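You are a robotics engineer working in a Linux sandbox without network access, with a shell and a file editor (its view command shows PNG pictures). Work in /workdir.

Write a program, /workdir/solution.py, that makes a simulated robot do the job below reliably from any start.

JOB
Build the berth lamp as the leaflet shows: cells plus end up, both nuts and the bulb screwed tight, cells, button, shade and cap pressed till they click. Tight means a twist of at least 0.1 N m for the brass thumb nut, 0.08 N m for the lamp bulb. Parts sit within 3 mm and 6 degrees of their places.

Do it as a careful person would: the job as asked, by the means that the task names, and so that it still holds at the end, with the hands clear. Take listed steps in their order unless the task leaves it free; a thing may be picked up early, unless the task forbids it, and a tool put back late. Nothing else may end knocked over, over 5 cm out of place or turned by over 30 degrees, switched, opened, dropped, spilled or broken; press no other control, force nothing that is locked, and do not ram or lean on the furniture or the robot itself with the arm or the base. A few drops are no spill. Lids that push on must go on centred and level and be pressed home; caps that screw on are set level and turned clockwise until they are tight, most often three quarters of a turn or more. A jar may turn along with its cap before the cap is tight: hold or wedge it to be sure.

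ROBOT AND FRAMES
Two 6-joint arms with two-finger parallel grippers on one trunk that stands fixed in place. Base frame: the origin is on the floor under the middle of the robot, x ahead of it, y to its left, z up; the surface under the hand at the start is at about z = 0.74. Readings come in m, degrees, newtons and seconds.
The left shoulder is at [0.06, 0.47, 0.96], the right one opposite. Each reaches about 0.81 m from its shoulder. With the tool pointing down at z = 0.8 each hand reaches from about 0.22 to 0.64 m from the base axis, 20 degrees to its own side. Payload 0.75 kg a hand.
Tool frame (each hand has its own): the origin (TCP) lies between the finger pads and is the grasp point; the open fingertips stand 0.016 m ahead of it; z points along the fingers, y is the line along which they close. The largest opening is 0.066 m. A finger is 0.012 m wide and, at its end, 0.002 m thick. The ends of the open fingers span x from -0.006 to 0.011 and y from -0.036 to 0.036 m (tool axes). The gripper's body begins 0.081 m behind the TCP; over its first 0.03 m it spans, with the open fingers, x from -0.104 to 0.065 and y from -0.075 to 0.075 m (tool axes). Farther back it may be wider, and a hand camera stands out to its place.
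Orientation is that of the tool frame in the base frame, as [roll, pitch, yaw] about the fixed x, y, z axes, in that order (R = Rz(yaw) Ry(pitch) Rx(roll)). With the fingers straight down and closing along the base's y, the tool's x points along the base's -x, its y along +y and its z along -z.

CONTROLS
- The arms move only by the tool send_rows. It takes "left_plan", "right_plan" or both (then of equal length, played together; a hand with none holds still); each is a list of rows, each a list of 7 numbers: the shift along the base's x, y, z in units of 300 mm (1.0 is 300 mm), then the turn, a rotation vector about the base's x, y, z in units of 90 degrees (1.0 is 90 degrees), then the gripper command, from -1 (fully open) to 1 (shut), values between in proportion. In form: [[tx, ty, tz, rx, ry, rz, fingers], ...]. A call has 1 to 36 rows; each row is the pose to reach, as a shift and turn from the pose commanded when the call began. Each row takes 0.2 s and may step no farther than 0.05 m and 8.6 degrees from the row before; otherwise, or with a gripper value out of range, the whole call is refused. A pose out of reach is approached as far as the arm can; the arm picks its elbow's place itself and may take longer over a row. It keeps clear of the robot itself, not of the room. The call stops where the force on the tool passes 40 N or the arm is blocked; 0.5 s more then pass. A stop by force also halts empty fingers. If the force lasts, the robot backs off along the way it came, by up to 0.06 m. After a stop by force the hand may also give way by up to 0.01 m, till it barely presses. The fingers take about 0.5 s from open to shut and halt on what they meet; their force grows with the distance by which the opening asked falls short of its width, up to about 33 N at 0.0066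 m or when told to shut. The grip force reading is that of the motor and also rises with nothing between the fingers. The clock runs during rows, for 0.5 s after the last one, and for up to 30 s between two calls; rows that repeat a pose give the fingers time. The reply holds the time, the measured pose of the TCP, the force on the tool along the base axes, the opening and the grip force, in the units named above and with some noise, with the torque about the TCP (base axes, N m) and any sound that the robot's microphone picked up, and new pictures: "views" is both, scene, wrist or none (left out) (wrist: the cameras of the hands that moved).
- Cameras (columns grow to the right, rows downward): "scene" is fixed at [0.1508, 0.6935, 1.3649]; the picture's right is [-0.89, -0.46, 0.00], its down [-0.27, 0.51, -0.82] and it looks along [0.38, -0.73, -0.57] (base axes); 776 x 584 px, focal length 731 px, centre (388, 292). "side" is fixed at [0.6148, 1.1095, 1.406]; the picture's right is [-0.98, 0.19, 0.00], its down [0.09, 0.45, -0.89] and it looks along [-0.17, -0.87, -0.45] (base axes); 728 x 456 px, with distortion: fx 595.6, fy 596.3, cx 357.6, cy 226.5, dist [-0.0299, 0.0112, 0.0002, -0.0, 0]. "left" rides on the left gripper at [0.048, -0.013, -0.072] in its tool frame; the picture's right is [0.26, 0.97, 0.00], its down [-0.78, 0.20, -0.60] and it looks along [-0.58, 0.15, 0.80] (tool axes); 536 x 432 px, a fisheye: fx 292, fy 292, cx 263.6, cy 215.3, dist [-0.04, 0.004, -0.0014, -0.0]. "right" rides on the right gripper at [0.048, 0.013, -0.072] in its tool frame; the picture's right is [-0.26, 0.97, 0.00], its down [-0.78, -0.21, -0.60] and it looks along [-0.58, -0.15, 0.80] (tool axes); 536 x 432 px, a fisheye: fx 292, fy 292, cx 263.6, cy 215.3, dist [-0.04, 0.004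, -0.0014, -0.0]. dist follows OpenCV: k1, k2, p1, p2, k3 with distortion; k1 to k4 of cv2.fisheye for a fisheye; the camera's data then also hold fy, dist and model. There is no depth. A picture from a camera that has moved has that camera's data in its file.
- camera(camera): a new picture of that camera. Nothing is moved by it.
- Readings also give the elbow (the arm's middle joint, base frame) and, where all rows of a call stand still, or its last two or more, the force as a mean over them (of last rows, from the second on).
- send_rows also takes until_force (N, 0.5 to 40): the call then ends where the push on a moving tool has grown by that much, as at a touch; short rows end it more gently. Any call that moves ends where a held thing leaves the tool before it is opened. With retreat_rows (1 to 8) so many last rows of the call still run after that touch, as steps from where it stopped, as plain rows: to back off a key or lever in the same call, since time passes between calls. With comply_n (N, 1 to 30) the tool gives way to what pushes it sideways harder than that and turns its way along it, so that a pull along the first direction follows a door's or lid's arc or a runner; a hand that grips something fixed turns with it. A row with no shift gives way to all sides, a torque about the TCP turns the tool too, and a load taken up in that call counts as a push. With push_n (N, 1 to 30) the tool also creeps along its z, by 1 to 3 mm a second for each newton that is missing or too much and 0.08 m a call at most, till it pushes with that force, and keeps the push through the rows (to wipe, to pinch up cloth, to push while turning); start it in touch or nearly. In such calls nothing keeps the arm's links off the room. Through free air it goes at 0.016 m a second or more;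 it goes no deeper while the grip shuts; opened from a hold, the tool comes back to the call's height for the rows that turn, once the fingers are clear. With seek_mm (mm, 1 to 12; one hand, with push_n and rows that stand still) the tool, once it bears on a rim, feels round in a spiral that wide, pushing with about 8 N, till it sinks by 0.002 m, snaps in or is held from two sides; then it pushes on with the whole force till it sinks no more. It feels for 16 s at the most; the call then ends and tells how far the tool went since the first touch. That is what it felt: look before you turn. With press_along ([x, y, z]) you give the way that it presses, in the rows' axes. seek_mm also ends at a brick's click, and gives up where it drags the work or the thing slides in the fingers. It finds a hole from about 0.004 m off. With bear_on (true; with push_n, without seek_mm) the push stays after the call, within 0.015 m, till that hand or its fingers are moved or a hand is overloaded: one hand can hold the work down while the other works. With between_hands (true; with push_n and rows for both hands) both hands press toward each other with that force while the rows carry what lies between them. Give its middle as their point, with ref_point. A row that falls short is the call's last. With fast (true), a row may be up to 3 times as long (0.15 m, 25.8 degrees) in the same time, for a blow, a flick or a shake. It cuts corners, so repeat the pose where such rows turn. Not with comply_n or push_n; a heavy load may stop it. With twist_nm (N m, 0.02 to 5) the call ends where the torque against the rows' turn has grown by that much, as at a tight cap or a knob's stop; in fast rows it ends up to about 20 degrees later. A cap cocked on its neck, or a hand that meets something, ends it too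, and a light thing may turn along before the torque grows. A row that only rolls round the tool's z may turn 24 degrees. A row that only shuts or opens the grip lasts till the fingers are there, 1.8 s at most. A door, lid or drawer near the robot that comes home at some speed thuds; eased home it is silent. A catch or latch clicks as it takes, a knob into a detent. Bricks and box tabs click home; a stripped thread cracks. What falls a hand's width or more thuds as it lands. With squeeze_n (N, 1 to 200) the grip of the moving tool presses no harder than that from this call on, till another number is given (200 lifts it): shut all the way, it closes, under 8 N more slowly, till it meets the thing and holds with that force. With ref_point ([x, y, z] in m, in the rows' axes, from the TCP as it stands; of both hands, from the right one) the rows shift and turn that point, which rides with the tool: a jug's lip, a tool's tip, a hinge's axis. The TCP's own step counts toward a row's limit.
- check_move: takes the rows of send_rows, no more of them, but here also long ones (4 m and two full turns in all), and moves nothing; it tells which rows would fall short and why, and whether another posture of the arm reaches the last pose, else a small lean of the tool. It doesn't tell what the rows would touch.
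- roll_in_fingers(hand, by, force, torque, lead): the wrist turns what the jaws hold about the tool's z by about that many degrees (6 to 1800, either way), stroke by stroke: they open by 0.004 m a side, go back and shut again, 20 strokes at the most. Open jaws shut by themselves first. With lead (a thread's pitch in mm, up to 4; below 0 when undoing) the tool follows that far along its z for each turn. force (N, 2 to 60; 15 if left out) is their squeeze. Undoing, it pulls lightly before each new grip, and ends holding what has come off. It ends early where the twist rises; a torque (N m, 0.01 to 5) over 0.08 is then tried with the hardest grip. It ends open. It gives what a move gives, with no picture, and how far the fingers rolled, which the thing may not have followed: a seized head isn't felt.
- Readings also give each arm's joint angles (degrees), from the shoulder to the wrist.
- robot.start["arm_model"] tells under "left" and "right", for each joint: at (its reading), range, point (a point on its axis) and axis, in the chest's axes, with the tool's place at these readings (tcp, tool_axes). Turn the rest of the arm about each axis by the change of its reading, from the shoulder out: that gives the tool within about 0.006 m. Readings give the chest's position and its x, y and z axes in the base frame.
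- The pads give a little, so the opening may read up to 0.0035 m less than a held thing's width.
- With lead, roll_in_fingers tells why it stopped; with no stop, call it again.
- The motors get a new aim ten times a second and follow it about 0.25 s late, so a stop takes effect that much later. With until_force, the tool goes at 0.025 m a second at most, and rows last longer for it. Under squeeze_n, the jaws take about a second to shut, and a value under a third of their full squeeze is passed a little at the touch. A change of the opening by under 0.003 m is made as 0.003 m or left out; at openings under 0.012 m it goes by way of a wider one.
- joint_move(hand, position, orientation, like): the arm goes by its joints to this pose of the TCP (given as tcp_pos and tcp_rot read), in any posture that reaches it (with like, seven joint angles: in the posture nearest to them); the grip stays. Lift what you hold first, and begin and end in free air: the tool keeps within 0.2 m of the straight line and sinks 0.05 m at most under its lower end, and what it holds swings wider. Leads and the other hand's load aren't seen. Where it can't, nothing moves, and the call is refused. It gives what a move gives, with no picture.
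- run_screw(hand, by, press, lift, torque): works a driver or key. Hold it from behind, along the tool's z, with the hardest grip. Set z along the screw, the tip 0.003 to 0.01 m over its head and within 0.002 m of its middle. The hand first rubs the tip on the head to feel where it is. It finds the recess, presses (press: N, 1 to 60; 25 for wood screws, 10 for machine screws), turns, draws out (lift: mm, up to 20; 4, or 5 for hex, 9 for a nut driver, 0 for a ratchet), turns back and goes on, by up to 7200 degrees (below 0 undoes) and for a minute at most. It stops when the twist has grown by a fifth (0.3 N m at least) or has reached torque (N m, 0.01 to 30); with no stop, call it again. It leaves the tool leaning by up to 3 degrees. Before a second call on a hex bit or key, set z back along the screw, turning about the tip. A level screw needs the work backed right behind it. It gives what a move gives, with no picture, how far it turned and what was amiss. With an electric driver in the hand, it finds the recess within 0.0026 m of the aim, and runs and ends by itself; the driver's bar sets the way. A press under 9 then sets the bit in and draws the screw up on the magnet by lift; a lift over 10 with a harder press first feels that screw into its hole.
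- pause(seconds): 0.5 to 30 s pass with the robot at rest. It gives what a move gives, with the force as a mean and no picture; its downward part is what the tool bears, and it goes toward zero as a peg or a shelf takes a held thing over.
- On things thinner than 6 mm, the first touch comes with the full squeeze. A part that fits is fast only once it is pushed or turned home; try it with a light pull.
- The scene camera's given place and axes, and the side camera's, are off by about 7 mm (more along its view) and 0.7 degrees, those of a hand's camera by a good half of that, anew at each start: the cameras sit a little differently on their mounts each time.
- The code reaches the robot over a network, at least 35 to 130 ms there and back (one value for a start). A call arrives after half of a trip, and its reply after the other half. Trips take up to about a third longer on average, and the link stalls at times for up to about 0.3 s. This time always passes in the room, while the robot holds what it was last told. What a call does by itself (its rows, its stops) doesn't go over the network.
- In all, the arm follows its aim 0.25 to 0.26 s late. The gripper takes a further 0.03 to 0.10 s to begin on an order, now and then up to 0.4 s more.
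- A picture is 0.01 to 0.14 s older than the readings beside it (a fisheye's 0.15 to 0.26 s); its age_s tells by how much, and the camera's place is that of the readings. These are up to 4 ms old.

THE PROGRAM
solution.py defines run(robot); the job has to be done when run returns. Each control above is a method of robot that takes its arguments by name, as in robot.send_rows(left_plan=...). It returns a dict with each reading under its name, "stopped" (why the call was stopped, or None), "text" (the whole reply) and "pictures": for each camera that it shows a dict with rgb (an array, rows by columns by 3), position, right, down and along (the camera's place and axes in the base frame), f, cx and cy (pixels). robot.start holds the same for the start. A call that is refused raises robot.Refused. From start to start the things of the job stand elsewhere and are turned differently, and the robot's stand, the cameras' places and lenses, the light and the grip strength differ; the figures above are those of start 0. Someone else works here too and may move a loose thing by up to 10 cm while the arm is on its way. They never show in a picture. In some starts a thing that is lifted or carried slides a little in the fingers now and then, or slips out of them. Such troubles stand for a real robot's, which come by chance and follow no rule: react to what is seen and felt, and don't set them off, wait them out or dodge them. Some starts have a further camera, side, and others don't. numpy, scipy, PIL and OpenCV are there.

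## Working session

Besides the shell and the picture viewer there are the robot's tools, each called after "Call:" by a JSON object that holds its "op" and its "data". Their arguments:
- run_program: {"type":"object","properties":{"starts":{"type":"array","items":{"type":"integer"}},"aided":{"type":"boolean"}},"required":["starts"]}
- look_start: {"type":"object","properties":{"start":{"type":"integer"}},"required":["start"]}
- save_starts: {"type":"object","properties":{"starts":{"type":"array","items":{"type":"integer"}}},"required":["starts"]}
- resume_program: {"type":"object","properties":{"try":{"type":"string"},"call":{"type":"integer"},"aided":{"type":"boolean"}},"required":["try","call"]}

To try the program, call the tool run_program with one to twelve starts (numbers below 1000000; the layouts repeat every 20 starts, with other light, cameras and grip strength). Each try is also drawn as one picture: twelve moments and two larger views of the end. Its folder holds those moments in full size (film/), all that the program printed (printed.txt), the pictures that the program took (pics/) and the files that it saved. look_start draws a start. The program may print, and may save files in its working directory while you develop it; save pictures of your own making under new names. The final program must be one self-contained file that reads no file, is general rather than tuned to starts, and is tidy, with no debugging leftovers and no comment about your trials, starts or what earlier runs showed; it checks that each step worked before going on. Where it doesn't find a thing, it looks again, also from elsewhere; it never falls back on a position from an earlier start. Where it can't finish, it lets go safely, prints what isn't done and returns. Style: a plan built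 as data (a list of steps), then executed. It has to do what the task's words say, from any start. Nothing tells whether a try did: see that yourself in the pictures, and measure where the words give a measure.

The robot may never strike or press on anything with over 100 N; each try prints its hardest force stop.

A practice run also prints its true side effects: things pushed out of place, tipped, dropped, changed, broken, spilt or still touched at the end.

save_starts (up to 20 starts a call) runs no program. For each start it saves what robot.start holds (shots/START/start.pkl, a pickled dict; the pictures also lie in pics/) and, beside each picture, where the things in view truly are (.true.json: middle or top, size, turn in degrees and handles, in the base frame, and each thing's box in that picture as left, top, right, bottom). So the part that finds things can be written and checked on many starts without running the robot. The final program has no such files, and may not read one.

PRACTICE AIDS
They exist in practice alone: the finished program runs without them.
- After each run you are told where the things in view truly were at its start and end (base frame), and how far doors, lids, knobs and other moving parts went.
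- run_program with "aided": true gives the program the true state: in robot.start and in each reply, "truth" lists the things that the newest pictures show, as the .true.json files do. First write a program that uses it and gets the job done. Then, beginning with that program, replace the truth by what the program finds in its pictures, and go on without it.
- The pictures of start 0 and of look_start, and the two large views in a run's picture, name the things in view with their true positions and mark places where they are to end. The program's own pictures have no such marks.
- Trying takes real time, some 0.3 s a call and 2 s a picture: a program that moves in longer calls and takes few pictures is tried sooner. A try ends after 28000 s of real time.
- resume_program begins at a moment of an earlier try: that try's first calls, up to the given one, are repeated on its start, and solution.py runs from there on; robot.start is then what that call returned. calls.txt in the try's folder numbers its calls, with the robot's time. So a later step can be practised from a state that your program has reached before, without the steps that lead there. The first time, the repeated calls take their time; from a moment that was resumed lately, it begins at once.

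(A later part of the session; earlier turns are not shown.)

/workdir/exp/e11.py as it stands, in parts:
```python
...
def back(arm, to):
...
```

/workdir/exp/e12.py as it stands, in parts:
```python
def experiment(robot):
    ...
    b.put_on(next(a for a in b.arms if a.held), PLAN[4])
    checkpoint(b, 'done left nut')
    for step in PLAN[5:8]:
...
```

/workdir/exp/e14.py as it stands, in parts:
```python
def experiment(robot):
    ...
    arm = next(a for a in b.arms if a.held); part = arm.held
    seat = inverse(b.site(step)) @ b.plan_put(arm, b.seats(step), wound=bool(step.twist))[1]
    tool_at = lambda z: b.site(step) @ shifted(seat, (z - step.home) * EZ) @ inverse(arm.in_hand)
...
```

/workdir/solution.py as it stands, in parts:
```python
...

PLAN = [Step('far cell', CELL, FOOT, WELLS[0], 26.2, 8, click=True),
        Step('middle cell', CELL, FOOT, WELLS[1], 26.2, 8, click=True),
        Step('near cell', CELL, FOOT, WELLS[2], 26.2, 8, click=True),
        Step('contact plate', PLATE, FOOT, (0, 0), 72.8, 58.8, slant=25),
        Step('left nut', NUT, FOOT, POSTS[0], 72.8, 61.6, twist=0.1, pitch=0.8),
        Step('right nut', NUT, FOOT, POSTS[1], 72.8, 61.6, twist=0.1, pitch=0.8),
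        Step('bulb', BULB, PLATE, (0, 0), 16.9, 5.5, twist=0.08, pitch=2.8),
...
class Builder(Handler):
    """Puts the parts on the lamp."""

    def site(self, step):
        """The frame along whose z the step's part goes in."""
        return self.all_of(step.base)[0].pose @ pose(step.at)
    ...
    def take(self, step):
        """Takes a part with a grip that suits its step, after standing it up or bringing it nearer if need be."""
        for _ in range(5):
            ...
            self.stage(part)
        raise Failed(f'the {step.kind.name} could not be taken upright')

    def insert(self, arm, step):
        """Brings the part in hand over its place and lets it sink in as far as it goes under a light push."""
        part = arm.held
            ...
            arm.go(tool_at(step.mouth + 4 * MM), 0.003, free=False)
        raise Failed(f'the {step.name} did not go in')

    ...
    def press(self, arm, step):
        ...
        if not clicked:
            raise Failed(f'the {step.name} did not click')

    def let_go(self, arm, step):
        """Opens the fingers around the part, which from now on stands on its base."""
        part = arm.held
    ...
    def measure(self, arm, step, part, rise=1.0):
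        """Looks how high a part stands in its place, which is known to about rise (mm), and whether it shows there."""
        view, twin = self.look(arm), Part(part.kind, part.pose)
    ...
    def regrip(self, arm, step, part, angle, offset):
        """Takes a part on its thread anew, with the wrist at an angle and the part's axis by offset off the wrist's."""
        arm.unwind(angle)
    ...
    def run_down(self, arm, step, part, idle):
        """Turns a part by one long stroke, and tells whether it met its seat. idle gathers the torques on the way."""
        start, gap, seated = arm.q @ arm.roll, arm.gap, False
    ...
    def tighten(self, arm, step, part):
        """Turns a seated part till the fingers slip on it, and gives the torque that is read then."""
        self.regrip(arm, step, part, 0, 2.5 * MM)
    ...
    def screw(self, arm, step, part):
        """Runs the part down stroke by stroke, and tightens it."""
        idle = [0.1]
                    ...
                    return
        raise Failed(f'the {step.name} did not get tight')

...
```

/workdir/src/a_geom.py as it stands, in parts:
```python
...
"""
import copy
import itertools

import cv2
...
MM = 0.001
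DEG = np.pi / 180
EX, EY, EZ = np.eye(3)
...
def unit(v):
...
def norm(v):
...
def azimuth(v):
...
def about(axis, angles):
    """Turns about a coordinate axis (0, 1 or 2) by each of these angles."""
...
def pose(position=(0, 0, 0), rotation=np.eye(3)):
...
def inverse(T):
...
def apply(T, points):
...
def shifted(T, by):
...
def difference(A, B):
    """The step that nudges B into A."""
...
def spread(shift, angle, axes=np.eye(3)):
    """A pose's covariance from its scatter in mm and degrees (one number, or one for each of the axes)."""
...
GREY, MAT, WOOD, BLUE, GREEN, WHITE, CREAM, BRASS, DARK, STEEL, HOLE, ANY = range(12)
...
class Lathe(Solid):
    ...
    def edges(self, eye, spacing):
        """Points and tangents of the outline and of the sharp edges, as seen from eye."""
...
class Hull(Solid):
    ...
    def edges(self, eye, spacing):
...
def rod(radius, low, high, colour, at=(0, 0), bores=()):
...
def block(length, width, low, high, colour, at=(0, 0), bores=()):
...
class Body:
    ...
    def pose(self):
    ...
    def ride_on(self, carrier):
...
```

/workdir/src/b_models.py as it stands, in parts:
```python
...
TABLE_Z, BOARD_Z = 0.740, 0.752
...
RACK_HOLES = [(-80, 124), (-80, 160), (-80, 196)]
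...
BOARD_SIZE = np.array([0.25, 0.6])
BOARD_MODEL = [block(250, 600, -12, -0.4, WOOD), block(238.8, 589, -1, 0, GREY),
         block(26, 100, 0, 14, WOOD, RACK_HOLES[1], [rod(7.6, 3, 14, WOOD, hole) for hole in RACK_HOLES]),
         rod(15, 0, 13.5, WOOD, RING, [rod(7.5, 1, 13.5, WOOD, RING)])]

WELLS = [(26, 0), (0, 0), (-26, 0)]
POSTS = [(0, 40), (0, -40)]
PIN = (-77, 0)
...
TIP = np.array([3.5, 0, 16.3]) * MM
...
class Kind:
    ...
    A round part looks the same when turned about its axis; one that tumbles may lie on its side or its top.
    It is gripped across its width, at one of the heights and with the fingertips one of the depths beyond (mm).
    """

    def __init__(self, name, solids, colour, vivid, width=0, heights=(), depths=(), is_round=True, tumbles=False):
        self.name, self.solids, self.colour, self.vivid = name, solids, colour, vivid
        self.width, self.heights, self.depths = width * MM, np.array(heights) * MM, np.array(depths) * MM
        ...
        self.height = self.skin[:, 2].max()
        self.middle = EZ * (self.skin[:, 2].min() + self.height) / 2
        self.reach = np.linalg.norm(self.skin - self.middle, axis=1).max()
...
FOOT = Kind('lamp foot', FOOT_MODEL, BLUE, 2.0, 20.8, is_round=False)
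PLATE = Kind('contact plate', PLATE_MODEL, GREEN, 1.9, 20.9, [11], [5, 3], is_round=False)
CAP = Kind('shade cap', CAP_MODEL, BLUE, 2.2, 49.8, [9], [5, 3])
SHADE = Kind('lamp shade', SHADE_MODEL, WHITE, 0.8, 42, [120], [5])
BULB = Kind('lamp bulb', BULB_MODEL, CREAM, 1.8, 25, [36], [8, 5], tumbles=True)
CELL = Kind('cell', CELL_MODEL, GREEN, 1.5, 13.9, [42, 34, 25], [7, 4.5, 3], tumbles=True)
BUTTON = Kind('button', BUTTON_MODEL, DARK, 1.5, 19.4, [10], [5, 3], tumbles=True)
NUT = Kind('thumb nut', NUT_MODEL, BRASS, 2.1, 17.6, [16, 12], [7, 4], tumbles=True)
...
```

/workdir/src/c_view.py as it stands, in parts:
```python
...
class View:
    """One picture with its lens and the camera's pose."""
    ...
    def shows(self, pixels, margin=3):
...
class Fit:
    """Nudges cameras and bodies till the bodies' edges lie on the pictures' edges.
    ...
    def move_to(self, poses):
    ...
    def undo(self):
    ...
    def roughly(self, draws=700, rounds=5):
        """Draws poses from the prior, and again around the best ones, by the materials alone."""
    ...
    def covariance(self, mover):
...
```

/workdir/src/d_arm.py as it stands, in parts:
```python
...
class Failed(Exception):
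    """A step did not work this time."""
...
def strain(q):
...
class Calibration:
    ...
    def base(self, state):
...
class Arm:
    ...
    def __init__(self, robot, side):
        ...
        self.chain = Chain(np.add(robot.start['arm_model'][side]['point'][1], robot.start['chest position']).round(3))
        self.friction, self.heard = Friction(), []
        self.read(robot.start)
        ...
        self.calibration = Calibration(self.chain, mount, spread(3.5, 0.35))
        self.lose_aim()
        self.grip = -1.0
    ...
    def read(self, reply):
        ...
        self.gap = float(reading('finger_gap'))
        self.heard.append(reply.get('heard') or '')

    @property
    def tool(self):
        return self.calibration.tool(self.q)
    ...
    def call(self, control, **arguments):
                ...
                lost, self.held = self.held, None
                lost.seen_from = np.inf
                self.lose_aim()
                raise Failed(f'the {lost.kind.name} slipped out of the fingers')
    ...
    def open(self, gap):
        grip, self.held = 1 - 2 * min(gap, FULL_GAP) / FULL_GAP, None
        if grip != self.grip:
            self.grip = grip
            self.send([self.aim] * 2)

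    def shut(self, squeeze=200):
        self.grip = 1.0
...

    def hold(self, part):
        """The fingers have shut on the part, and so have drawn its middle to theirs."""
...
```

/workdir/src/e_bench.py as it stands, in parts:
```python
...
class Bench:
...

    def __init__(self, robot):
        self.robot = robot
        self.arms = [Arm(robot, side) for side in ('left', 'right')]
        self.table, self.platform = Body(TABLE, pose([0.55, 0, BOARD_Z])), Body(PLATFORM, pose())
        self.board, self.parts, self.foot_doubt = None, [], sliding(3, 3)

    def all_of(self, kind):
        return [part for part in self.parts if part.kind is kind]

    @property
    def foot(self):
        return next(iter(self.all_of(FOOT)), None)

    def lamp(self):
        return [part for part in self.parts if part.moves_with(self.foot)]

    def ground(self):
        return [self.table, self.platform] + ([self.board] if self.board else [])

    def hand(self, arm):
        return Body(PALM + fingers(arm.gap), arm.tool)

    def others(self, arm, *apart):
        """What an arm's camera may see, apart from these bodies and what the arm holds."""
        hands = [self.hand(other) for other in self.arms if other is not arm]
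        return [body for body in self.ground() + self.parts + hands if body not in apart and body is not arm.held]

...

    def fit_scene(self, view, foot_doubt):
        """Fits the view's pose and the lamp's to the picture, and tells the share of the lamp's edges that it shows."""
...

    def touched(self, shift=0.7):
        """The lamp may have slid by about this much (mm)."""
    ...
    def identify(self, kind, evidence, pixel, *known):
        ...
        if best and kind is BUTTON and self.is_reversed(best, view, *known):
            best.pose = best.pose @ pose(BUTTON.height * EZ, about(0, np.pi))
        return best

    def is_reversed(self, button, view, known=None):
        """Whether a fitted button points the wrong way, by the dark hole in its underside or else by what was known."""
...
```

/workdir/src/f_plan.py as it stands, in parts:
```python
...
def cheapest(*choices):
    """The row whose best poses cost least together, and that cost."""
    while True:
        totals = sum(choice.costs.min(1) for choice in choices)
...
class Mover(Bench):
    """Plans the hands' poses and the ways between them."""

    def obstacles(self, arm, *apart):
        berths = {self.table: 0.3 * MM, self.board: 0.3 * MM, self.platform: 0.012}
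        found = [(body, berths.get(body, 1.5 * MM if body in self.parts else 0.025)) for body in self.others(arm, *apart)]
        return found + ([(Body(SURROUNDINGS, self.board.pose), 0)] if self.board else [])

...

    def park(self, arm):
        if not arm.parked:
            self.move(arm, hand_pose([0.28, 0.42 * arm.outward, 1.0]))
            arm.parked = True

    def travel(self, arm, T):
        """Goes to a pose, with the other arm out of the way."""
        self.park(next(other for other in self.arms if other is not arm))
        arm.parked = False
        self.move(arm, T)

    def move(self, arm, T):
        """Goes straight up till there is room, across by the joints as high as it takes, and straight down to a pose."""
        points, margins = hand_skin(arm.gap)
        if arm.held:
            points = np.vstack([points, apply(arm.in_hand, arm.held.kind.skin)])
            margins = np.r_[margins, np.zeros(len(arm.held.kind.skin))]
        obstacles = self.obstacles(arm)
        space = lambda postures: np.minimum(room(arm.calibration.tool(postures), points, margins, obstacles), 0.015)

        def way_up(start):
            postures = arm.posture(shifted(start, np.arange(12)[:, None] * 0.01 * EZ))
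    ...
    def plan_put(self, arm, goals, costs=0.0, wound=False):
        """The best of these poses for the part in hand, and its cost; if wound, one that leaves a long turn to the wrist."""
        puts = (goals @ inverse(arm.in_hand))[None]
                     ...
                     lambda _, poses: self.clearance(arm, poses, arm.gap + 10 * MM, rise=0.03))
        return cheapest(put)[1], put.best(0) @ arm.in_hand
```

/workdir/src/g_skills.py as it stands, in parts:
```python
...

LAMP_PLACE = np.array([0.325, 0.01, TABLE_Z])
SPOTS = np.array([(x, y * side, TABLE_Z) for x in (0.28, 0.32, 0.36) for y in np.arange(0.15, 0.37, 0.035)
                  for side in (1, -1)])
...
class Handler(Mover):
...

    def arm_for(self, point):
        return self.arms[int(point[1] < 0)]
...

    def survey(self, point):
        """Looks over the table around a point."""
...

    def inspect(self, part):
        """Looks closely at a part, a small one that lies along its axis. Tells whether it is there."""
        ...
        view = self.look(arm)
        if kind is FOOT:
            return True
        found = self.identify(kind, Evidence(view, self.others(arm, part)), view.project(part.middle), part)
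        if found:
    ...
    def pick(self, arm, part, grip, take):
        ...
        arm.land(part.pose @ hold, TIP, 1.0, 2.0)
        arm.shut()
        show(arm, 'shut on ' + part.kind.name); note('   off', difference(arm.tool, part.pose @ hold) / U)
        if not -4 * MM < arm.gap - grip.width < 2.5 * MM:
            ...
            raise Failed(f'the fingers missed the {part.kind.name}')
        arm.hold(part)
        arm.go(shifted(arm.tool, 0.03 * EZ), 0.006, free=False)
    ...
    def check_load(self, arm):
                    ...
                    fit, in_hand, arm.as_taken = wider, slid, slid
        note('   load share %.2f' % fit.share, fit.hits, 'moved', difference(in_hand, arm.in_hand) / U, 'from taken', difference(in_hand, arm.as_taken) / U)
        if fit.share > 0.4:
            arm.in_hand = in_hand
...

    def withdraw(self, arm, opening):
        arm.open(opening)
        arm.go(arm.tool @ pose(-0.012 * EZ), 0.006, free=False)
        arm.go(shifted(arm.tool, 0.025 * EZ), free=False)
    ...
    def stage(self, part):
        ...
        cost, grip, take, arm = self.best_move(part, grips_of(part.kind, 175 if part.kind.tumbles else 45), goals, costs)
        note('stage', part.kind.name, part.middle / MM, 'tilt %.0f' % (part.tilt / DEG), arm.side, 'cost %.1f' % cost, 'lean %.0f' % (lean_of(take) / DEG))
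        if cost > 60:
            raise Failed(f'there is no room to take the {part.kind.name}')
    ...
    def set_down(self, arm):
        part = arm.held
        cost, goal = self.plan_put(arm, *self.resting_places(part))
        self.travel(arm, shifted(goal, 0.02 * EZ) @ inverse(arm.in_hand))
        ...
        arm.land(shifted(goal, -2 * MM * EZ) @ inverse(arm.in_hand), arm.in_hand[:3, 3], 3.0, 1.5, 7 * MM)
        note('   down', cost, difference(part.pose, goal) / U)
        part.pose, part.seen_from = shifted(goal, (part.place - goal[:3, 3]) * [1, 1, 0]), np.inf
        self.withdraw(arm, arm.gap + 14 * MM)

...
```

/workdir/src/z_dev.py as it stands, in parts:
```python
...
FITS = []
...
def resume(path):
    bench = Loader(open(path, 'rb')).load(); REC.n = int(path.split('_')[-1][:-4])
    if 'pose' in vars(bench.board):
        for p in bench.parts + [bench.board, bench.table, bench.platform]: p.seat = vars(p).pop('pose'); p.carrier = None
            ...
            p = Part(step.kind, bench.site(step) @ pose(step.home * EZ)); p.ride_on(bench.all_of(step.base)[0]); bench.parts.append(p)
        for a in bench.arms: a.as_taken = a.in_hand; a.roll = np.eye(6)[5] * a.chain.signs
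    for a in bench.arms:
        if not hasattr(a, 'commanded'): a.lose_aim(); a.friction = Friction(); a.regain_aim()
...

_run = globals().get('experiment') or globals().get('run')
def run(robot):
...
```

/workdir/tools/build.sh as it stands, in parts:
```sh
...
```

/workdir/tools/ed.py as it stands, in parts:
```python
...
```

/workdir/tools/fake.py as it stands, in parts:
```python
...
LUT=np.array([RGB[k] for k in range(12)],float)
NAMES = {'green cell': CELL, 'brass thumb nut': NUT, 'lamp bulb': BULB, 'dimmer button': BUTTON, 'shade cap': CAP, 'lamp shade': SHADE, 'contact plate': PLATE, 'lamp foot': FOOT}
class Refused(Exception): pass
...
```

```bash
cd /workdir && cp -r src out/src_backup_ctx && cat > src/h_main.py <<'E'


# ---------------------------------------------------------------- building the lamp

class Step:
    """A part's place on its base (mm), and how it is made fast there.

    The heights are those of its lower end where it meets the mouth, where it is surely inside and where it is home.
    It is pressed till it clicks, or screwed to a twist (N m) on a thread of some pitch, or just laid on.
    The hand may slant to its axis by some degrees. One that covers the lamp hides it from the hand that holds it.
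    """

    def __init__(self, name, kind, base, at, heights, click=False, twist=0, pitch=0, squeeze=200, slant=0, covers=False):
        self.name, self.kind, self.base, self.at = name, kind, base, np.array([*at, 0]) * MM
        self.mouth, self.inside, self.home = np.array(heights) * MM
        self.click, self.twist, self.pitch, self.squeeze = click, twist, pitch * MM, squeeze
        self.slant, self.covers = slant, covers


PLAN = [Step('far cell', CELL, FOOT, WELLS[0], (26.2, 23.2, 8), click=True),
        Step('middle cell', CELL, FOOT, WELLS[1], (26.2, 23.2, 8), click=True),
        Step('near cell', CELL, FOOT, WELLS[2], (26.2, 23.2, 8), click=True),
        Step('contact plate', PLATE, FOOT, (0, 0), (72.8, 61.5, 58.8), slant=25),
        Step('left nut', NUT, FOOT, POSTS[0], (72.8, 69.8, 61.6), twist=0.1, pitch=0.8),
        Step('right nut', NUT, FOOT, POSTS[1], (72.8, 69.8, 61.6), twist=0.1, pitch=0.8),
        Step('bulb', BULB, PLATE, (0, 0), (16.9, 13.9, 4.8), twist=0.08, pitch=2.5, squeeze=18),
        Step('button', BUTTON, FOOT, PIN, (28, 25, 17.5), click=True),
        Step('shade', SHADE, FOOT, (0, 0), (23.2, 21.2, 18), click=True, slant=20, covers=True),
        Step('cap', CAP, SHADE, (0, 0), (126, 123, 111), click=True, slant=20)]

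ABOVE_BULB = 0.128
STROKE = 160 * DEG
TRIES = 6


class Builder(Handler):
    """Puts the parts on the lamp."""

    def __init__(self, robot):
        super().__init__(robot)
        self.placed = {}

    def site(self, step):
        """The frame along whose z the step's part goes in."""
        return self.all_of(step.base)[0].pose @ pose(step.at)

    def height(self, step, part):
        return apply(inverse(self.site(step)), part.place)[2]

    def seats(self, step):
        return spun(self.site(step) @ pose(step.home * EZ), 24 if step.kind.is_round else 1)

    def take(self, step):
        """Takes a part with a grip that suits its step, after standing it up or bringing it nearer if need be."""
        for _ in range(5):
            part = self.find(step.kind)
            if part.tilt < 0.5:
                cost, grip, take, arm = self.best_move(part, grips_of(step.kind, step.slant), self.seats(step))
                if cost < 10:
                    self.pick(arm, part, grip, take)
                    return arm
            self.stage(part)
        raise Failed(f'the {step.kind.name} could not be taken upright')

    def watch(self, arm):
        """Looks where the part in hand is, also with the other hand's camera if that stands by."""
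        self.check_load(arm)
        other = self.other(arm)
        if not other.parked:
            view, twin = self.look(other), Part(arm.held.kind, arm.held.pose)
            fit = Fit([view], [twin], {twin: spread(3, 1.5)}, self.others(other, arm.held), 3.0)
            if fit.roughly().finely(lenience=LENIENCE).share > 0.5:
                arm.held.pose, arm.in_hand = twin.pose, inverse(arm.tool) @ twin.pose

    def insert(self, arm, step):
        """Brings the part in hand over its place and lets it sink in as far as it goes under a light push."""
        seat = inverse(self.site(step)) @ self.plan_put(arm, self.seats(step), wound=bool(step.twist))[1]
        tool_at = lambda z: self.site(step) @ shifted(seat, (z - step.home) * EZ) @ inverse(arm.in_hand)
        self.travel(arm, tool_at(ABOVE_BULB if step.covers else step.mouth + 0.015))
        if step.covers:
            self.stand_by(self.other(arm), apply(self.site(step), 0.03 * EZ))
        self.watch(arm)
        arm.go(tool_at(step.mouth + 4 * MM), 0.004)
        for _ in range(5):
            for _ in range(2):
                self.watch(arm)
                arm.take_aim(tool_at(step.mouth), arm.in_hand[:3, 3], 0.5, 1.0, 4 * MM, 6)
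            self.sink(arm, step, tool_at)
            self.watch(arm)
            if self.height(step, arm.held) < step.inside:
                return
            arm.go(tool_at(step.mouth + 4 * MM), 0.003, free=False)
        raise Failed(f'the {step.name} did not go in')

    def sink(self, arm, step, tool_at):
        """Sets the part in hand on the mouth, feels for the way in, and lowers it till it stops."""
        point, mouth = arm.in_hand[:3, 3], apply(self.site(step), step.mouth * EZ)
        height = lambda: self.height(step, arm.held)
        self.touched()
        for depth in np.array([1, 3, 5]) * MM:
            if height() > step.mouth + 1.5 * MM:
                arm.follow([arm.lowered(point, mouth[2] - depth)], free=False)
        for _ in arm.comb(point, mouth):
            if height() < max(step.mouth - 2.5 * MM, step.inside):
                break
        for _ in range(10):
            before = height()
            arm.go(tool_at(before - 5 * MM), 0.002, free=False)
            if height() > before - 1.2 * MM:
                break

    def let_go(self, arm, step):
        """Opens the fingers around the part, which from now on stands on its base."""
        part = self.placed[step.name] = arm.held
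        spin = azimuth((inverse(self.site(step)) @ part.pose)[:3, 0])
        part.pose = self.site(step) @ pose(self.height(step, part) * EZ, about(2, spin))
        part.ride_on(self.all_of(step.base)[0])
        arm.release()
        arm.regain_aim()
        self.touched()

    def bear_down(self, arm, point, forces):
        """Pushes harder and harder till it clicks."""
        for force in forces:
            if not arm.clicked:
                arm.push(-force * EZ, point)
        arm.relax()
        self.touched()

    def press(self, arm, step, part):
        """Presses the part home, with the fingertips on its top if it takes more than the grip can give."""
        if arm.held:
            self.bear_down(arm, arm.in_hand[:3, 3], (7, 11, 15))
            self.let_go(arm, step)
            self.withdraw(arm)
        if not arm.clicked:
            self.measure(arm, step, part, 2)
            level, opening = step.kind.top
            touch = hand_pose(apply(part.pose, level * EZ), azimuth(-arm.tool[:3, 0])) @ pose(-TIP)
            arm.go(shifted(touch, 0.012 * EZ))
            arm.open(opening)
            arm.land(shifted(touch, -MM * EZ), TIP, 0.7, 2)
            self.bear_down(arm, TIP, (10, 15, 20, 25, 30, 35))
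            arm.go(shifted(touch, 0.02 * EZ), free=False)
        if not arm.clicked:
            raise Failed(f'the {step.name} did not click')

    def measure(self, arm, step, part, rise):
        """Looks how high a part stands in its place, which is known to about rise (mm), and whether it shows there."""
        view, twin = self.look(arm), Part(part.kind, part.pose)
        fit = Fit([view], [twin], {twin: spread([0.25, 0.25, rise], 0.7)}, self.others(arm, part), 3.0)
        seen = fit.finely((6, 4, 3, 2), LENIENCE).share > 0.45
        if seen:
            part.pose = part.pose @ pose((self.height(step, twin) - self.height(step, part)) * EZ)
        return seen

    def stands(self, arm, step, part):
        """Whether a part shows in its place, from where the hand is or else from a better viewpoint."""
        here, seen = arm.tool, self.measure(arm, step, part, 3)
        if not seen:
            self.travel(arm, self.viewpoint(arm, part.middle, (0, 0, 0.05 + part.kind.reach)))
            seen = self.measure(arm, step, part, 3)
            self.travel(arm, here)
        return seen

    def regrip(self, arm, step, part, angle, offset):
        """Takes a part on its thread anew, with the wrist at an angle and the part's axis by offset off the wrist's."""
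        arm.open(step.kind.width + 10 * MM)
        arm.unwind(angle)
        self.measure(arm, step, part, 1)
        point = np.array([offset, 0, TIP[2]])
        level = apply(part.pose, (step.kind.heights[0] - 2 * MM) * EZ)
        T = hand_pose(level, azimuth(-arm.tool[:3, 0])) @ pose(-point)
        error = difference(arm.tool @ pose(point), T @ pose(point))
        if norm(error[:2]) > 0.7 * MM or abs(error[2]) > 2.5 * MM or norm(error[3:5]) > 1.5 * DEG:
            arm.land(shifted(T, -MM * EZ), point, 0.6, 1.2, 4 * MM)
        arm.shut_on(step.kind.width, step.name, step.squeeze)

    def run_down(self, arm, step, part, idle):
        """Turns a part by one long stroke, and tells whether it met its seat. idle gathers the torques on the way."""
        start, gap, seated = arm.q @ arm.roll, arm.gap, False
        for torque in arm.twist(STROKE - start, 20 * DEG, step.pitch, 1.5):
            seated = torque > np.median(idle) + 0.09 or arm.gap < gap - 0.8 * MM
            if seated:
                break
            idle.append(torque)
        arm.relax()
        if arm.held:
            self.let_go(arm, step)
        else:
            part.pose = part.pose @ pose(step.pitch * (start - arm.q @ arm.roll) / (2 * np.pi) * EZ)
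            self.touched(1.0)
        return seated

    def tighten(self, arm, step, part):
        """Turns a seated part till the fingers slip on it, and gives the torque that is read then."""
        self.regrip(arm, step, part, 0, 2.5 * MM)
        torques = sorted(arm.twist(42 * DEG, 7 * DEG, step.pitch, 4))
        arm.relax()
        self.touched(1.5)
        return np.mean(torques[-3:])

    def screw(self, arm, step, part):
        """Runs the part down stroke by stroke, and tightens it."""
        idle = [0.1]
        for _ in range(16):
            if not arm.held:
                self.regrip(arm, step, part, -STROKE, 1.0 * MM)
            if self.run_down(arm, step, part, idle) and self.tighten(arm, step, part) > np.mean(idle) + step.twist:
                self.withdraw(arm)
                return
        raise Failed(f'the {step.name} did not get tight')

    def mount(self, step):
        """Does what is left of a step: takes the part, puts it in and makes it fast. Then looks whether it is home."""
        arm, part = self.busy, self.placed.get(step.name)
        if part and not self.stands(arm, step, part):
            self.parts.remove(self.placed.pop(step.name))
        if step.name not in self.placed:
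            arm = self.take(step)
            part, arm.clicked = arm.held, False
            self.insert(arm, step)
        if step.click:
            self.press(arm, step, part)
        elif step.twist:
            self.screw(arm, step, part)
        elif arm.held:
            self.let_go(arm, step)
            self.withdraw(arm)
        part.pose = part.pose @ pose((step.home - self.height(step, part)) * EZ)
        if not self.stands(arm, step, part) and not (step.click or step.twist):
            raise Failed(f'the {step.name} does not show in its place')
        if self.height(step, part) > step.home + 3 * MM:
            arm.clicked = False
            raise Failed(f'the {step.name} stands too high')

    def attempt(self, name, action):
        """Tries an action till it works, freeing the hands after each mishap. Tells whether it worked."""
        for _ in range(TRIES):
            try:
                self.recover()
                action()
                return True
            except (Failed, self.robot.Refused, np.linalg.LinAlgError) as mishap:
                print(f'While {name}: {mishap}.')
                self.upset = True
        return False


def run(robot):
    builder = Builder(robot)
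    tasks = [('finding the parts', builder.get_ready), ('bringing the foot within reach', builder.fetch_foot),
             *((f'fitting the {step.name}', functools.partial(builder.mount, step)) for step in PLAN)]
    while tasks and builder.attempt(*tasks[0]):
        tasks.pop(0)
    builder.attempt('taking the hands away', builder.stand_clear)
    print('Not done: ' + ', '.join(name for name, _ in tasks) + '.' if tasks else 'The lamp is built.')
E
python - <<'E'
exec(open('/workdir/tools/ed.py').read())
sub('a','import copy\n','import copy\nimport functools\n')
# ---- models
sub('b',"""    It is gripped across its width, at one of the heights and with the fingertips one of the depths beyond (mm).
    \"\"\"

    def __init__(self, name, solids, colour, vivid, width=0, heights=(), depths=(), is_round=True, tumbles=False):""",
"""    It is gripped across its width, at one of the heights and with the fingertips one of the depths beyond (mm).
    It is pressed with shut fingers on its very top, unless top gives another height and the opening there.
    \"\"\"

    def __init__(self, name, solids, colour, vivid, width=0, heights=(), depths=(), top=(), is_round=True, tumbles=False):""")
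sub('b',"""        self.middle = EZ""","""        self.top = np.array(top) * MM if top else (self.height, 0)
        self.middle = EZ""")
sub('b',"42, [120], [5])","42, [120], [5], top=(109, 50))")
sub('b','BOARD_MODEL = [block(250, 600, -12, -0.4, WOOD), block(238.8, 589, -1, 0, GREY),\n         block(26, 100, 0, 14, WOOD, RACK_HOLES[1], [rod(7.6, 3, 14, WOOD, hole) for hole in RACK_HOLES]),\n         rod(',
 'BOARD_MODEL = [block(250, 600, -12, -0.4, WOOD), block(238.8, 589, -1, 0, GREY),\n               block(26, 100, 0, 14, WOOD, RACK_HOLES[1], [rod(7.6, 3, 14, WOOD, hole) for hole in RACK_HOLES]),\n               rod(')
# ---- arm
sub('d',"self.friction, self.heard = Friction(), []","self.friction, self.clicked = Friction(), False")
sub('d',"self.heard.append(reply.get('heard') or '')","self.clicked |= 'snap' in (reply.get('heard') or '')")
sub('d',"""                lost.seen_from = np.inf
""","""                lost.pose = shifted(lost.pose, (BOARD_Z - apply(lost.pose, lost.kind.skin)[:, 2].min()) * EZ)
                lost.seen_from = np.inf
""")
between('d',"    def shut(self, squeeze=200):","    def hold(","""    def release(self, play=10 * MM):
        \"\"\"Opens the fingers by a little, if they are shut.\"\"\"
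        if self.grip == 1:
            self.open(self.gap + play)

    def shut_on(self, width, name, squeeze=200):
        self.grip = 1.0
        self.send([self.aim], squeeze_n=squeeze)
        if not -4 * MM < self.gap - width < 2.5 * MM:
            raise Failed(f'the fingers missed the {name}')

""")
# ---- bench
between('e',"    def fit_scene(","    def touched(","""    def fit_scene(self, view, board_doubt, foot_doubt):
        \"\"\"Fits the poses of the view, the board and the lamp, and gives the shares of their edges that it shows.\"\"\"
        free = {view: view.doubt, self.board: board_doubt, **({self.foot: foot_doubt} if self.foot else {})}
        bodies = [self.board, *self.lamp()]
        fit = Fit([view], bodies, free, self.others(view.arm, *bodies))
        if max(np.trace(doubt[:3, :3]) for doubt in free.values()) > (3 * MM) ** 2:
            fit.roughly()
        fit.finely(lenience=LENIENCE)
        return fit, [(fit.hits[some].sum() + 10) / (fit.edges[some].sum() + 10) for some in (slice(1), slice(1, None))]

    def register(self, view):
        \"\"\"Corrects the view's pose, its arm and the lamp by the picture, searching wider where things seem pushed.\"\"\"
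        arm, doubts = view.arm, [sliding(0.01, 0.001), self.foot_doubt + sliding(0.2, 0.2)]
        fit, shares = self.fit_scene(view, *doubts)
        for k, doubt, enough, gain in ((1, sliding(3, 4), 0.62, 10), (1, sliding(10, 12), 0.45, 10),
                                       (0, sliding(4, 1.5), 0.4, 40)):
            if shares[k] < enough:
                poses, widened = [mover.pose for mover in fit.movers], [*doubts[:k], doubt, *doubts[k + 1:]]
                fit.undo()
                wider, better = self.fit_scene(view, *widened)
                if better[k] > shares[k] + 0.1 and wider.hits.sum() > fit.hits.sum() + gain:
                    fit, shares, doubts = wider, better, widened
                else:
                    fit.move_to(poses)
        view.shows_lamp = shares[1] > 0.45
        if fit.hits.sum() < 25 or fit.share < 0.2:
            fit.undo()
            return fit
        arm.calibration.learn(view.pose, fit.covariance(view))
        if self.foot:
            self.foot_doubt = fit.covariance(self.foot)
        if arm.held:
            arm.held.pose = arm.tool @ arm.in_hand
        return fit

""")
sub('e',"""            best.pose = best.pose @ pose(BUTTON.height * EZ, about(0, np.pi))
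""","""            best.pose = best.pose @ pose(BUTTON.height * EZ, about(0, np.pi))
        if best and kind is PLATE and best.pose[0, 0] < 0:
            best.pose = best.pose @ pose(rotation=about(2, np.pi))
""")
sub('e',"""    def all_of(self, kind):""","""    def other(self, arm):
        return self.arms[arm is self.arms[0]]

    def all_of(self, kind):""")
sub('e',"""        hands = [self.hand(other) for other in self.arms if other is not arm]
        return [body for body in self.ground() + self.parts + hands if body not in apart and body is not arm.held]""",
"""        bodies = [*self.ground(), *self.parts, self.hand(self.other(arm))]
        return [body for body in bodies if body not in apart and body is not arm.held]""")
# ---- mover
between('f',"    def park(self, arm):","    def move(","""    def park(self, arm):
        if not arm.parked:
            self.move(arm, hand_pose([0.28, 0.42 * arm.outward, 1.0]))
            arm.parked = True

    def stand_clear(self):
        for arm in (self.other(self.busy), self.busy):
            self.park(arm)

    def travel(self, arm, T):
        \"\"\"Goes to a pose, with the other arm out of the way.\"\"\"
        self.park(self.other(arm))
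        self.busy, arm.parked = arm, False
        self.move(arm, T)

    def stand_by(self, arm, point):
        \"\"\"Brings an arm to where its camera sees the other one work at a point.\"\"\"
        arm.parked = False
        self.move(arm, self.viewpoint(arm, point, (-0.17, 0, 0.1)))

""")
sub('f','''    """Plans the hands' poses and the ways between them."""
''','''    """Plans the hands' poses and the ways between them."""

    def __init__(self, robot):
        super().__init__(robot)
        self.busy = self.arms[0]
''')
# ---- handler
sub('g',"LAMP_PLACE = np.array([0.325, 0.01, TABLE_Z])\n","LAMP_PLACES = np.array([(0.325, y, TABLE_Z) for y in np.arange(-0.015, 0.04, 0.002)])\n")
between('g',"    def arm_for(","    def survey(","""    def __init__(self, robot):
        super().__init__(robot)
        self.upset = False

    def arm_for(self, point):
        return self.arms[int(point[1] < 0)]

    def get_ready(self):
        \"\"\"Finds the board with the first camera that shows it, then the hands' cameras, then the parts.\"\"\"
        for camera in ('scene', 'side', 'left', 'right'):
            if not self.board and camera in self.robot.start['pictures']:
                self.find_board(View(self.robot.camera(camera=camera)['pictures'][camera]))
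        self.stand_clear()
        if not self.board:
            raise Failed('the parts board was not found')
        for arm in self.arms:
            self.find_mount(arm)
        for target in SURVEY[:4]:
            self.survey(self.board.place + [*target, 0])

""")
between('g',"        while True:","    def inspect(","""        for _ in range(len(SURVEY) + 6):
            parts = [part for part in self.loose() if part.kind is kind]
            if parts:
                part = min(parts, key=lambda part: (part.tilt > 0.3, norm(part.place - self.foot.place)))
                if self.inspect(part):
                    return part
                targets.insert(0, part.place)
            if targets:
                self.survey(targets.pop(0))
        raise Failed(f'no {kind.name} was found')

""")
sub('g',"""        if kind is FOOT:
            return True
""","""        if kind is FOOT and view.shows_lamp:
            return True
        self.touched(3 * (kind is FOOT))
""")
between('g',"        arm.shut()\n        show(arm, 'shut on ' + part","        arm.hold(part)","        arm.shut_on(grip.width, part.kind.name)\n")
between('g',"        note('   load share","        if fit.share > 0.4","")
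between('g',"    def withdraw(","        arm.go(arm.tool @ pose(-0.012","""    def withdraw(self, arm, play=10 * MM):
        arm.release(play)
""")
between('g',"        note('stage'","        if cost > 60","")
sub('g',"cost, goal = self.plan_put(arm, *self.resting_places(part))","goal = self.plan_put(arm, *self.resting_places(part))")
sub('g',"        note('   down', cost, difference(part.pose, goal) / U)\n","")
sub('f','''"""The best of these poses for the part in hand, and its cost; if wound, one that leaves a long turn to the wrist."""''','''"""The best of these poses for the part in hand; if wound, one that leaves a long turn to the wrist."""''')
sub('f',"return cheapest(put)[1], put.best(0) @ arm.in_hand","return put.best(cheapest(put)[0]) @ arm.in_hand")
sub('h',"wound=bool(step.twist))[1]","wound=bool(step.twist))")
between('g',"        self.withdraw(arm, arm.gap + 14 * MM)",None,'''        self.withdraw(arm, 14 * MM)

    def recover(self):
        """After a mishap, sets down what the hand holds or draws it back from what it touches."""
        if self.upset:
            self.touched(1.5)
            if self.busy.held:
                self.set_down(self.busy)
            else:
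                self.busy.release()
                self.busy.regain_aim()
                self.withdraw(self.busy)
            self.upset = False

    def lamp_place(self):
        """Where the left elbow is as much bent over the right post as the right one is over the bulb."""
        elbows = [arm.posture(hand_pose(LAMP_PLACES + offset))[:, 2]
                  for arm, offset in zip(self.arms, ([0, -0.04, 0.095], [0, 0, 0.115]))]
        return LAMP_PLACES[np.minimum(*elbows).argmax()]

    def in_the_way(self, part, place):
        """Whether a part lies near the foot's way to a place."""
        way = np.linspace(self.foot.place, place - 0.04 * EX, 20)
        return np.linalg.norm((way - part.middle)[:, :2], axis=1).min() < 0.08 + part.kind.reach

    def fetch_foot(self):
        """Draws the heavy foot by its cell holder to where both hands reach it from straight above."""
        foot, place = self.find(FOOT), self.lamp_place()
        for _ in range(12):
            part = next((part for part in self.loose() if part.kind.tumbles and self.in_the_way(part, place)), None)
            if part and self.inspect(part) and self.in_the_way(part, place):
                self.stage(part)

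        def grasp(at):
            lean = np.interp(at[0, 3], [place[0], 0.5], [12 * DEG, 42 * DEG])
            return at @ hand_pose(HOLDER_GRIP * EZ, 0, lean) @ pose(-TIP)

        arm = min(self.arms, key=lambda arm: strain(arm.posture(grasp(foot.pose))))
        self.travel(arm, shifted(grasp(foot.pose), 0.065 * EZ))
        arm.open(FOOT.width + 10 * MM)
        for height in (0.03, 0.012):
            if not self.look(arm).shows_lamp:
                raise Failed('the lamp foot is no longer where it was')
            arm.go(shifted(grasp(foot.pose), height * EZ))
        arm.land(grasp(foot.pose), TIP, 1.5, 2.0)
        arm.shut_on(FOOT.width, FOOT.name)
        self.draw_foot(arm, place, grasp)
        self.withdraw(arm)
        arm.go(shifted(arm.tool, 0.04 * EZ))
        if not self.look(arm).shows_lamp or norm((foot.place - place)[:2]) > 0.02:
            raise Failed('the lamp foot did not come along')

    def draw_foot(self, arm, place, grasp):
        """Slides the gripped foot to a place, pulling as hard as it takes."""
        pull, self.foot_doubt = 3.0, sliding(5, 5)
        for _ in range(25):
            here = apply(arm.tool, TIP) - HOLDER_GRIP * EZ
            way = (place - here) * [1, 1, 0]
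            self.foot.pose = pose(np.r_[here[:2], self.floor(here)])
            if norm(way) < 0.008 or arm.gap < FOOT.width / 2:
                break
            step = unit(way) * min(norm(way), 0.02)
            there = np.r_[(here + step)[:2], self.floor(here + step + 0.03 * EX)]
            more = arm.exerting(pull * unit(way) + 2 * EZ, TIP)
            aims = [aim + more for aim in arm.aims(arm.line(grasp(pose(there)), 0.005))[0]]
            arm.send(aims + aims[-1:])
            gained = (apply(arm.tool, TIP) - here) @ unit(way)
            pull = np.clip(pull + (norm(step) - gained) / (4 * MM), 0, 18)
        arm.follow([arm.q], free=False)
''')
sub('g',"SPOTS = ","HOLDER_GRIP = 22.6 * MM\nSPOTS = ")
E
grep -n "note(\|say(\|show(\|checkpoint\|LAMP_PLACE\b\|\.shut()\|lamp_share\|heard" src/[a-h]*.py
```

```text
src/d_arm.py:173:        self.clicked |= 'snap' in (reply.get('heard') or '')
```

```bash
cd /workdir && python - <<'E'
exec(open('/workdir/tools/ed.py').read())
sub('h',"""    def seats(self, step):
        return spun(self.site(step) @ pose(step.home * EZ), 24 if step.kind.is_round else 1)
""","""    def seat(self, step, height):
        return self.site(step) @ pose(height * EZ)

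    def seats(self, step):
        return spun(self.seat(step, step.home), 24 if step.kind.is_round else 1)
""")
between('h',"    def let_go(","    def bear_down(",'''    def let_go(self, arm, step):
        """Opens the fingers around a part that is in its place."""
        arm.held.pose = self.seat(step, self.height(step, arm.held))
        arm.release()
        arm.regain_aim()
        self.touched()

''')
sub('h',"""        view, twin = self.look(arm), Part(part.kind, part.pose)
        fit = Fit([view], [twin], {twin: spread([0.25""","""        view, twin = self.look(arm), Part(part.kind, self.seat(step, self.height(step, part)))
        fit = Fit([view], [twin], {twin: spread([0.25""")
sub('h',"part.pose = part.pose @ pose((self.height(step, twin) - self.height(step, part)) * EZ)","part.pose = self.seat(step, self.height(step, twin))")
sub('h',"part.pose = part.pose @ pose((step.home - self.height(step, part)) * EZ)","part.pose = self.seat(step, step.home)")
sub('h',"""            self.insert(arm, step)
        if step.click:""","""            self.insert(arm, step)
            part.ride_on(self.all_of(step.base)[0])
            self.placed[step.name] = part
        if step.click:""")
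sub('g',"            if self.busy.held:\n","            if self.busy.held and not self.busy.held.carrier:\n")
sub('g',"After a mishap, sets down what the hand holds or draws it back from what it touches.","After a mishap, sets down a loose part that the hand holds, or else draws the hand back.")
between('d',"                lost.pose = shifted(lost.pose","                self.lose_aim()","                lost.fall()\n")
sub('e',"""    @property
    def middle(self):""",'''    def fall(self):
        """It has left the fingers: unless it has a place on the lamp, it lies somewhere below."""
        if not self.carrier:
            self.pose = shifted(self.pose, (BOARD_Z - apply(self.pose, self.kind.skin)[:, 2].min()) * EZ)
        self.seen_from = np.inf

    @property
    def middle(self):''')
sub('d',"        if grip != self.grip:\n","        if abs(grip - self.grip) > 0.1:\n")

# ---- dev harness: logging by wrappers
between('z',"    if 'pose' in vars(bench.board):","    for a in bench.arms:\n        if not hasattr(a, 'commanded')","""    if not hasattr(bench, 'placed'):
        bench.placed = {s.name: p for s, p in zip(PLAN, [p for p in bench.parts if p.carrier])}; bench.upset = False
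        bench.busy = next((a for a in bench.arms if not a.parked), bench.arms[0])
        for a in bench.arms: a.clicked = False
""")
between('z',"_run = globals()","def run(robot)",'''def wrap_method(cls, name, after=None, before=None):
    f = getattr(cls, name)
    def g(s, *a, **k):
        b = before(s, *a, **k) if before else None
        r = f(s, *a, **k)
        if after: after(s, r, b, *a, **k)
        return r
    setattr(cls, name, g)
def wrap_steps(cls, name, each):
    f = getattr(cls, name)
    def g(s, *a, **k):
        for r in f(s, *a, **k):
            each(s, r, *a, **k); yield r
    setattr(cls, name, g)
short = lambda step: step.kind.name[-3:]
wrap_method(Handler, 'best_move', lambda s, r, b, part, *a: note('plan', part.kind.name, part.middle / MM, 'tilt %.0f' % (part.tilt / DEG), r[3].side, 'cost %.1f lean %.0f' % (r[0], lean_of(r[2]) / DEG)))
wrap_method(Handler, 'stage', before=lambda s, part: note('stage', part.kind.name))
wrap_method(Handler, 'set_down', before=lambda s, arm: note('set down', arm.held.kind.name))
wrap_method(Handler, 'survey', lambda s, r, b, p: note('survey', p / MM, 'missing', [k.name for k in s.missing()]))
wrap_method(Handler, 'inspect', lambda s, r, b, p: note('inspect', p.kind.name, r, p.middle / MM, 'tilt %.0f' % (p.tilt / DEG), 'moved', (p.middle - b) / MM), lambda s, p: p.middle)
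wrap_method(Handler, 'lamp_place', lambda s, r, b: note('lamp place', r / MM))
wrap_method(Handler, 'fetch_foot', lambda s, r, b: (say('foot', s.foot.place / MM, true_foot()), checkpoint(s, 'foot')))
wrap_method(Arm, 'shut_on', lambda s, r, b, w, name, *a: show(s, 'shut on ' + name))
wrap_method(Bench, 'fit_load', lambda s, r, b, v, h, shift, angle: note('   load', shift, 'share %.2f' % r[0].share, r[0].hits, 'moved', difference(r[1], v.arm.in_hand) / U))
wrap_method(Builder, 'watch', lambda s, r, b, arm: note('   watched', apply(inverse(s.foot.pose), arm.held.place) / MM, 'tilt %.1f' % (arm.held.tilt / DEG), truth_of(arm.held.kind.name[-3:])[-3:]))
wrap_steps(Arm, 'comb', lambda s, r, point, middle, *a: note('      comb', (apply(s.tool, point) - middle) / MM))
wrap_steps(Arm, 'twist', lambda s, r, angle, pace, *a: note('      tq%d %.2f gap %.1f' % (round(pace / DEG), r, s.gap / MM), s.tool[:3, 3] / MM, s.reply.get('heard') or ''))
wrap_method(Builder, 'sink', lambda s, r, b, arm, step, f: note('   sunk', step.name, apply(inverse(s.site(step)), arm.held.place) / MM))
wrap_method(Builder, 'take', lambda s, r, b, step: checkpoint(s, 'taken ' + step.name))
wrap_method(Arm, 'push', lambda s, r, b, force, point: show(s, 'push %.0f' % norm(force)))
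wrap_method(Builder, 'measure', lambda s, r, b, arm, step, part, rise: note('   measured', step.name, r, '%.1f share %.2f' % (s.height(step, part) / MM, FITS[-1]['share']), truth_of(short(step))[-3:], true_foot()))
wrap_method(Builder, 'tighten', lambda s, r, b, arm, step, part: say('   twist %.2f' % r))
wrap_method(Builder, 'mount', lambda s, r, b, step: (say(step.name, '%.1f' % (s.height(step, s.placed[step.name]) / MM), *truth_of(short(step))[-1:]), checkpoint(s, 'done ' + step.name)))
_init = Failed.__init__
def failed(s, text): note('FAILED', text); print('[%d]' % REC.n, end=' '); _init(s, text)
Failed.__init__ = failed

_run = run
''')
E
cat > exp/e16.py <<'E'

def experiment(robot):
    b = resume('/workdir/runs/019_start2/state_1143.pkl')
    for step in PLAN[8:]:
        if not b.attempt('fitting the ' + step.name, functools.partial(b.mount, step)): break
    b.attempt('clear', b.stand_clear)
E
export OPENBLAS_NUM_THREADS=1; tools/build.sh dev && timeout 500 python tools/fake.py 2 | tail -30
```

```text
[53 88s] foot [332.04  12.17 740.  ] [(533, 30, 0, 0)]
[106 163s] far cell 8.0
[170 255s] middle cell 8.0
[225 340s] near cell 8.0
[254 375s] contact plate 58.9
[348 505s]    twist 0.24
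[352 508s] left nut 61.7
[446 644s]    twist 0.24
[450 649s] right nut 61.7
[555 811s]    twist 0.20
[559 815s] bulb 5.3
[634 935s] button 18.1
[690 1016s] shade 18.0
[723 1064s] cap 111.0
The lamp is built.
fake time 1070, pictures 138, real 88
```

```bash
cd /workdir && tools/build.sh dev exp/e16.py
```

```text
(no output)
```

Call:
{"op": "resume_program", "data": {"try": "019_start2", "call": 1143, "aided": true}}

```text
start 2: the program ran to its end; ended at 2062 s after 172 calls; force stops 5, the hardest at 40 N; side effects: none; picture: runs/023_start2/film.png
truly, at the start (base frame, m): contact plate middle [0.593, 0.19, 0.76], turned -78.0 degrees; green cell middle [0.48, 0.397, 0.747], turned -57.0 degrees; green cell middle [0.41, 0.185, 0.747], turned 3.0 degrees; green cell middle [0.396, 0.139, 0.747], turned -52.0 degrees; brass thumb nut middle [0.474, 0.296, 0.761], turned -70.0 degrees; brass thumb nut middle [0.571, 0.314, 0.761], turned -29.0 degrees; lamp bulb middle [0.545, -0.315, 0.752], turned -8.0 degrees; dimmer button middle [0.39, -0.205, 0.748], turned -180.0 degrees; lamp shade middle [0.598, -0.12, 0.815], turned -90.0 degrees; shade cap middle [0.434, -0.113, 0.762], turned 62.0 degrees; lamp foot middle [0.533, 0.03, 0.789], turned -90.0 degrees; lamp parts board middle [0.553, 0.03, 0.753], turned -90.0 degrees
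truly, at the end (base frame, m): contact plate middle [0.314, 0.024, 0.808], turned -94.0 degrees; green cell middle [0.288, 0.026, 0.773], turned 161.0 degrees; green cell middle [0.314, 0.024, 0.773], turned 113.0 degrees; green cell middle [0.34, 0.022, 0.773], turned 89.0 degrees; brass thumb nut middle [0.316, 0.064, 0.814], turned 173.0 degrees; brass thumb nut middle [0.311, -0.016, 0.814], turned 92.0 degrees; lamp bulb middle [0.314, 0.024, 0.831], turned 101.0 degrees; dimmer button middle [0.237, 0.029, 0.766], turned 107.0 degrees; lamp shade middle [0.314, 0.024, 0.821], turned 11.0 degrees; shade cap middle [0.314, 0.024, 0.885], turned 118.0 degrees
[1182 1865s] shade 18.1 (0, 0, 81, 0, 11)
[1217] While fitting the cap: the cap stands too high.
[1235] While fitting the cap: the cap did not click.
[1254] While fitting the cap: the cap did not click.
[1272] While fitting the cap: the cap did not click.
[1291] While fitting the cap: the cap did not click.
[1310] While fitting the cap: the cap did not click.
```

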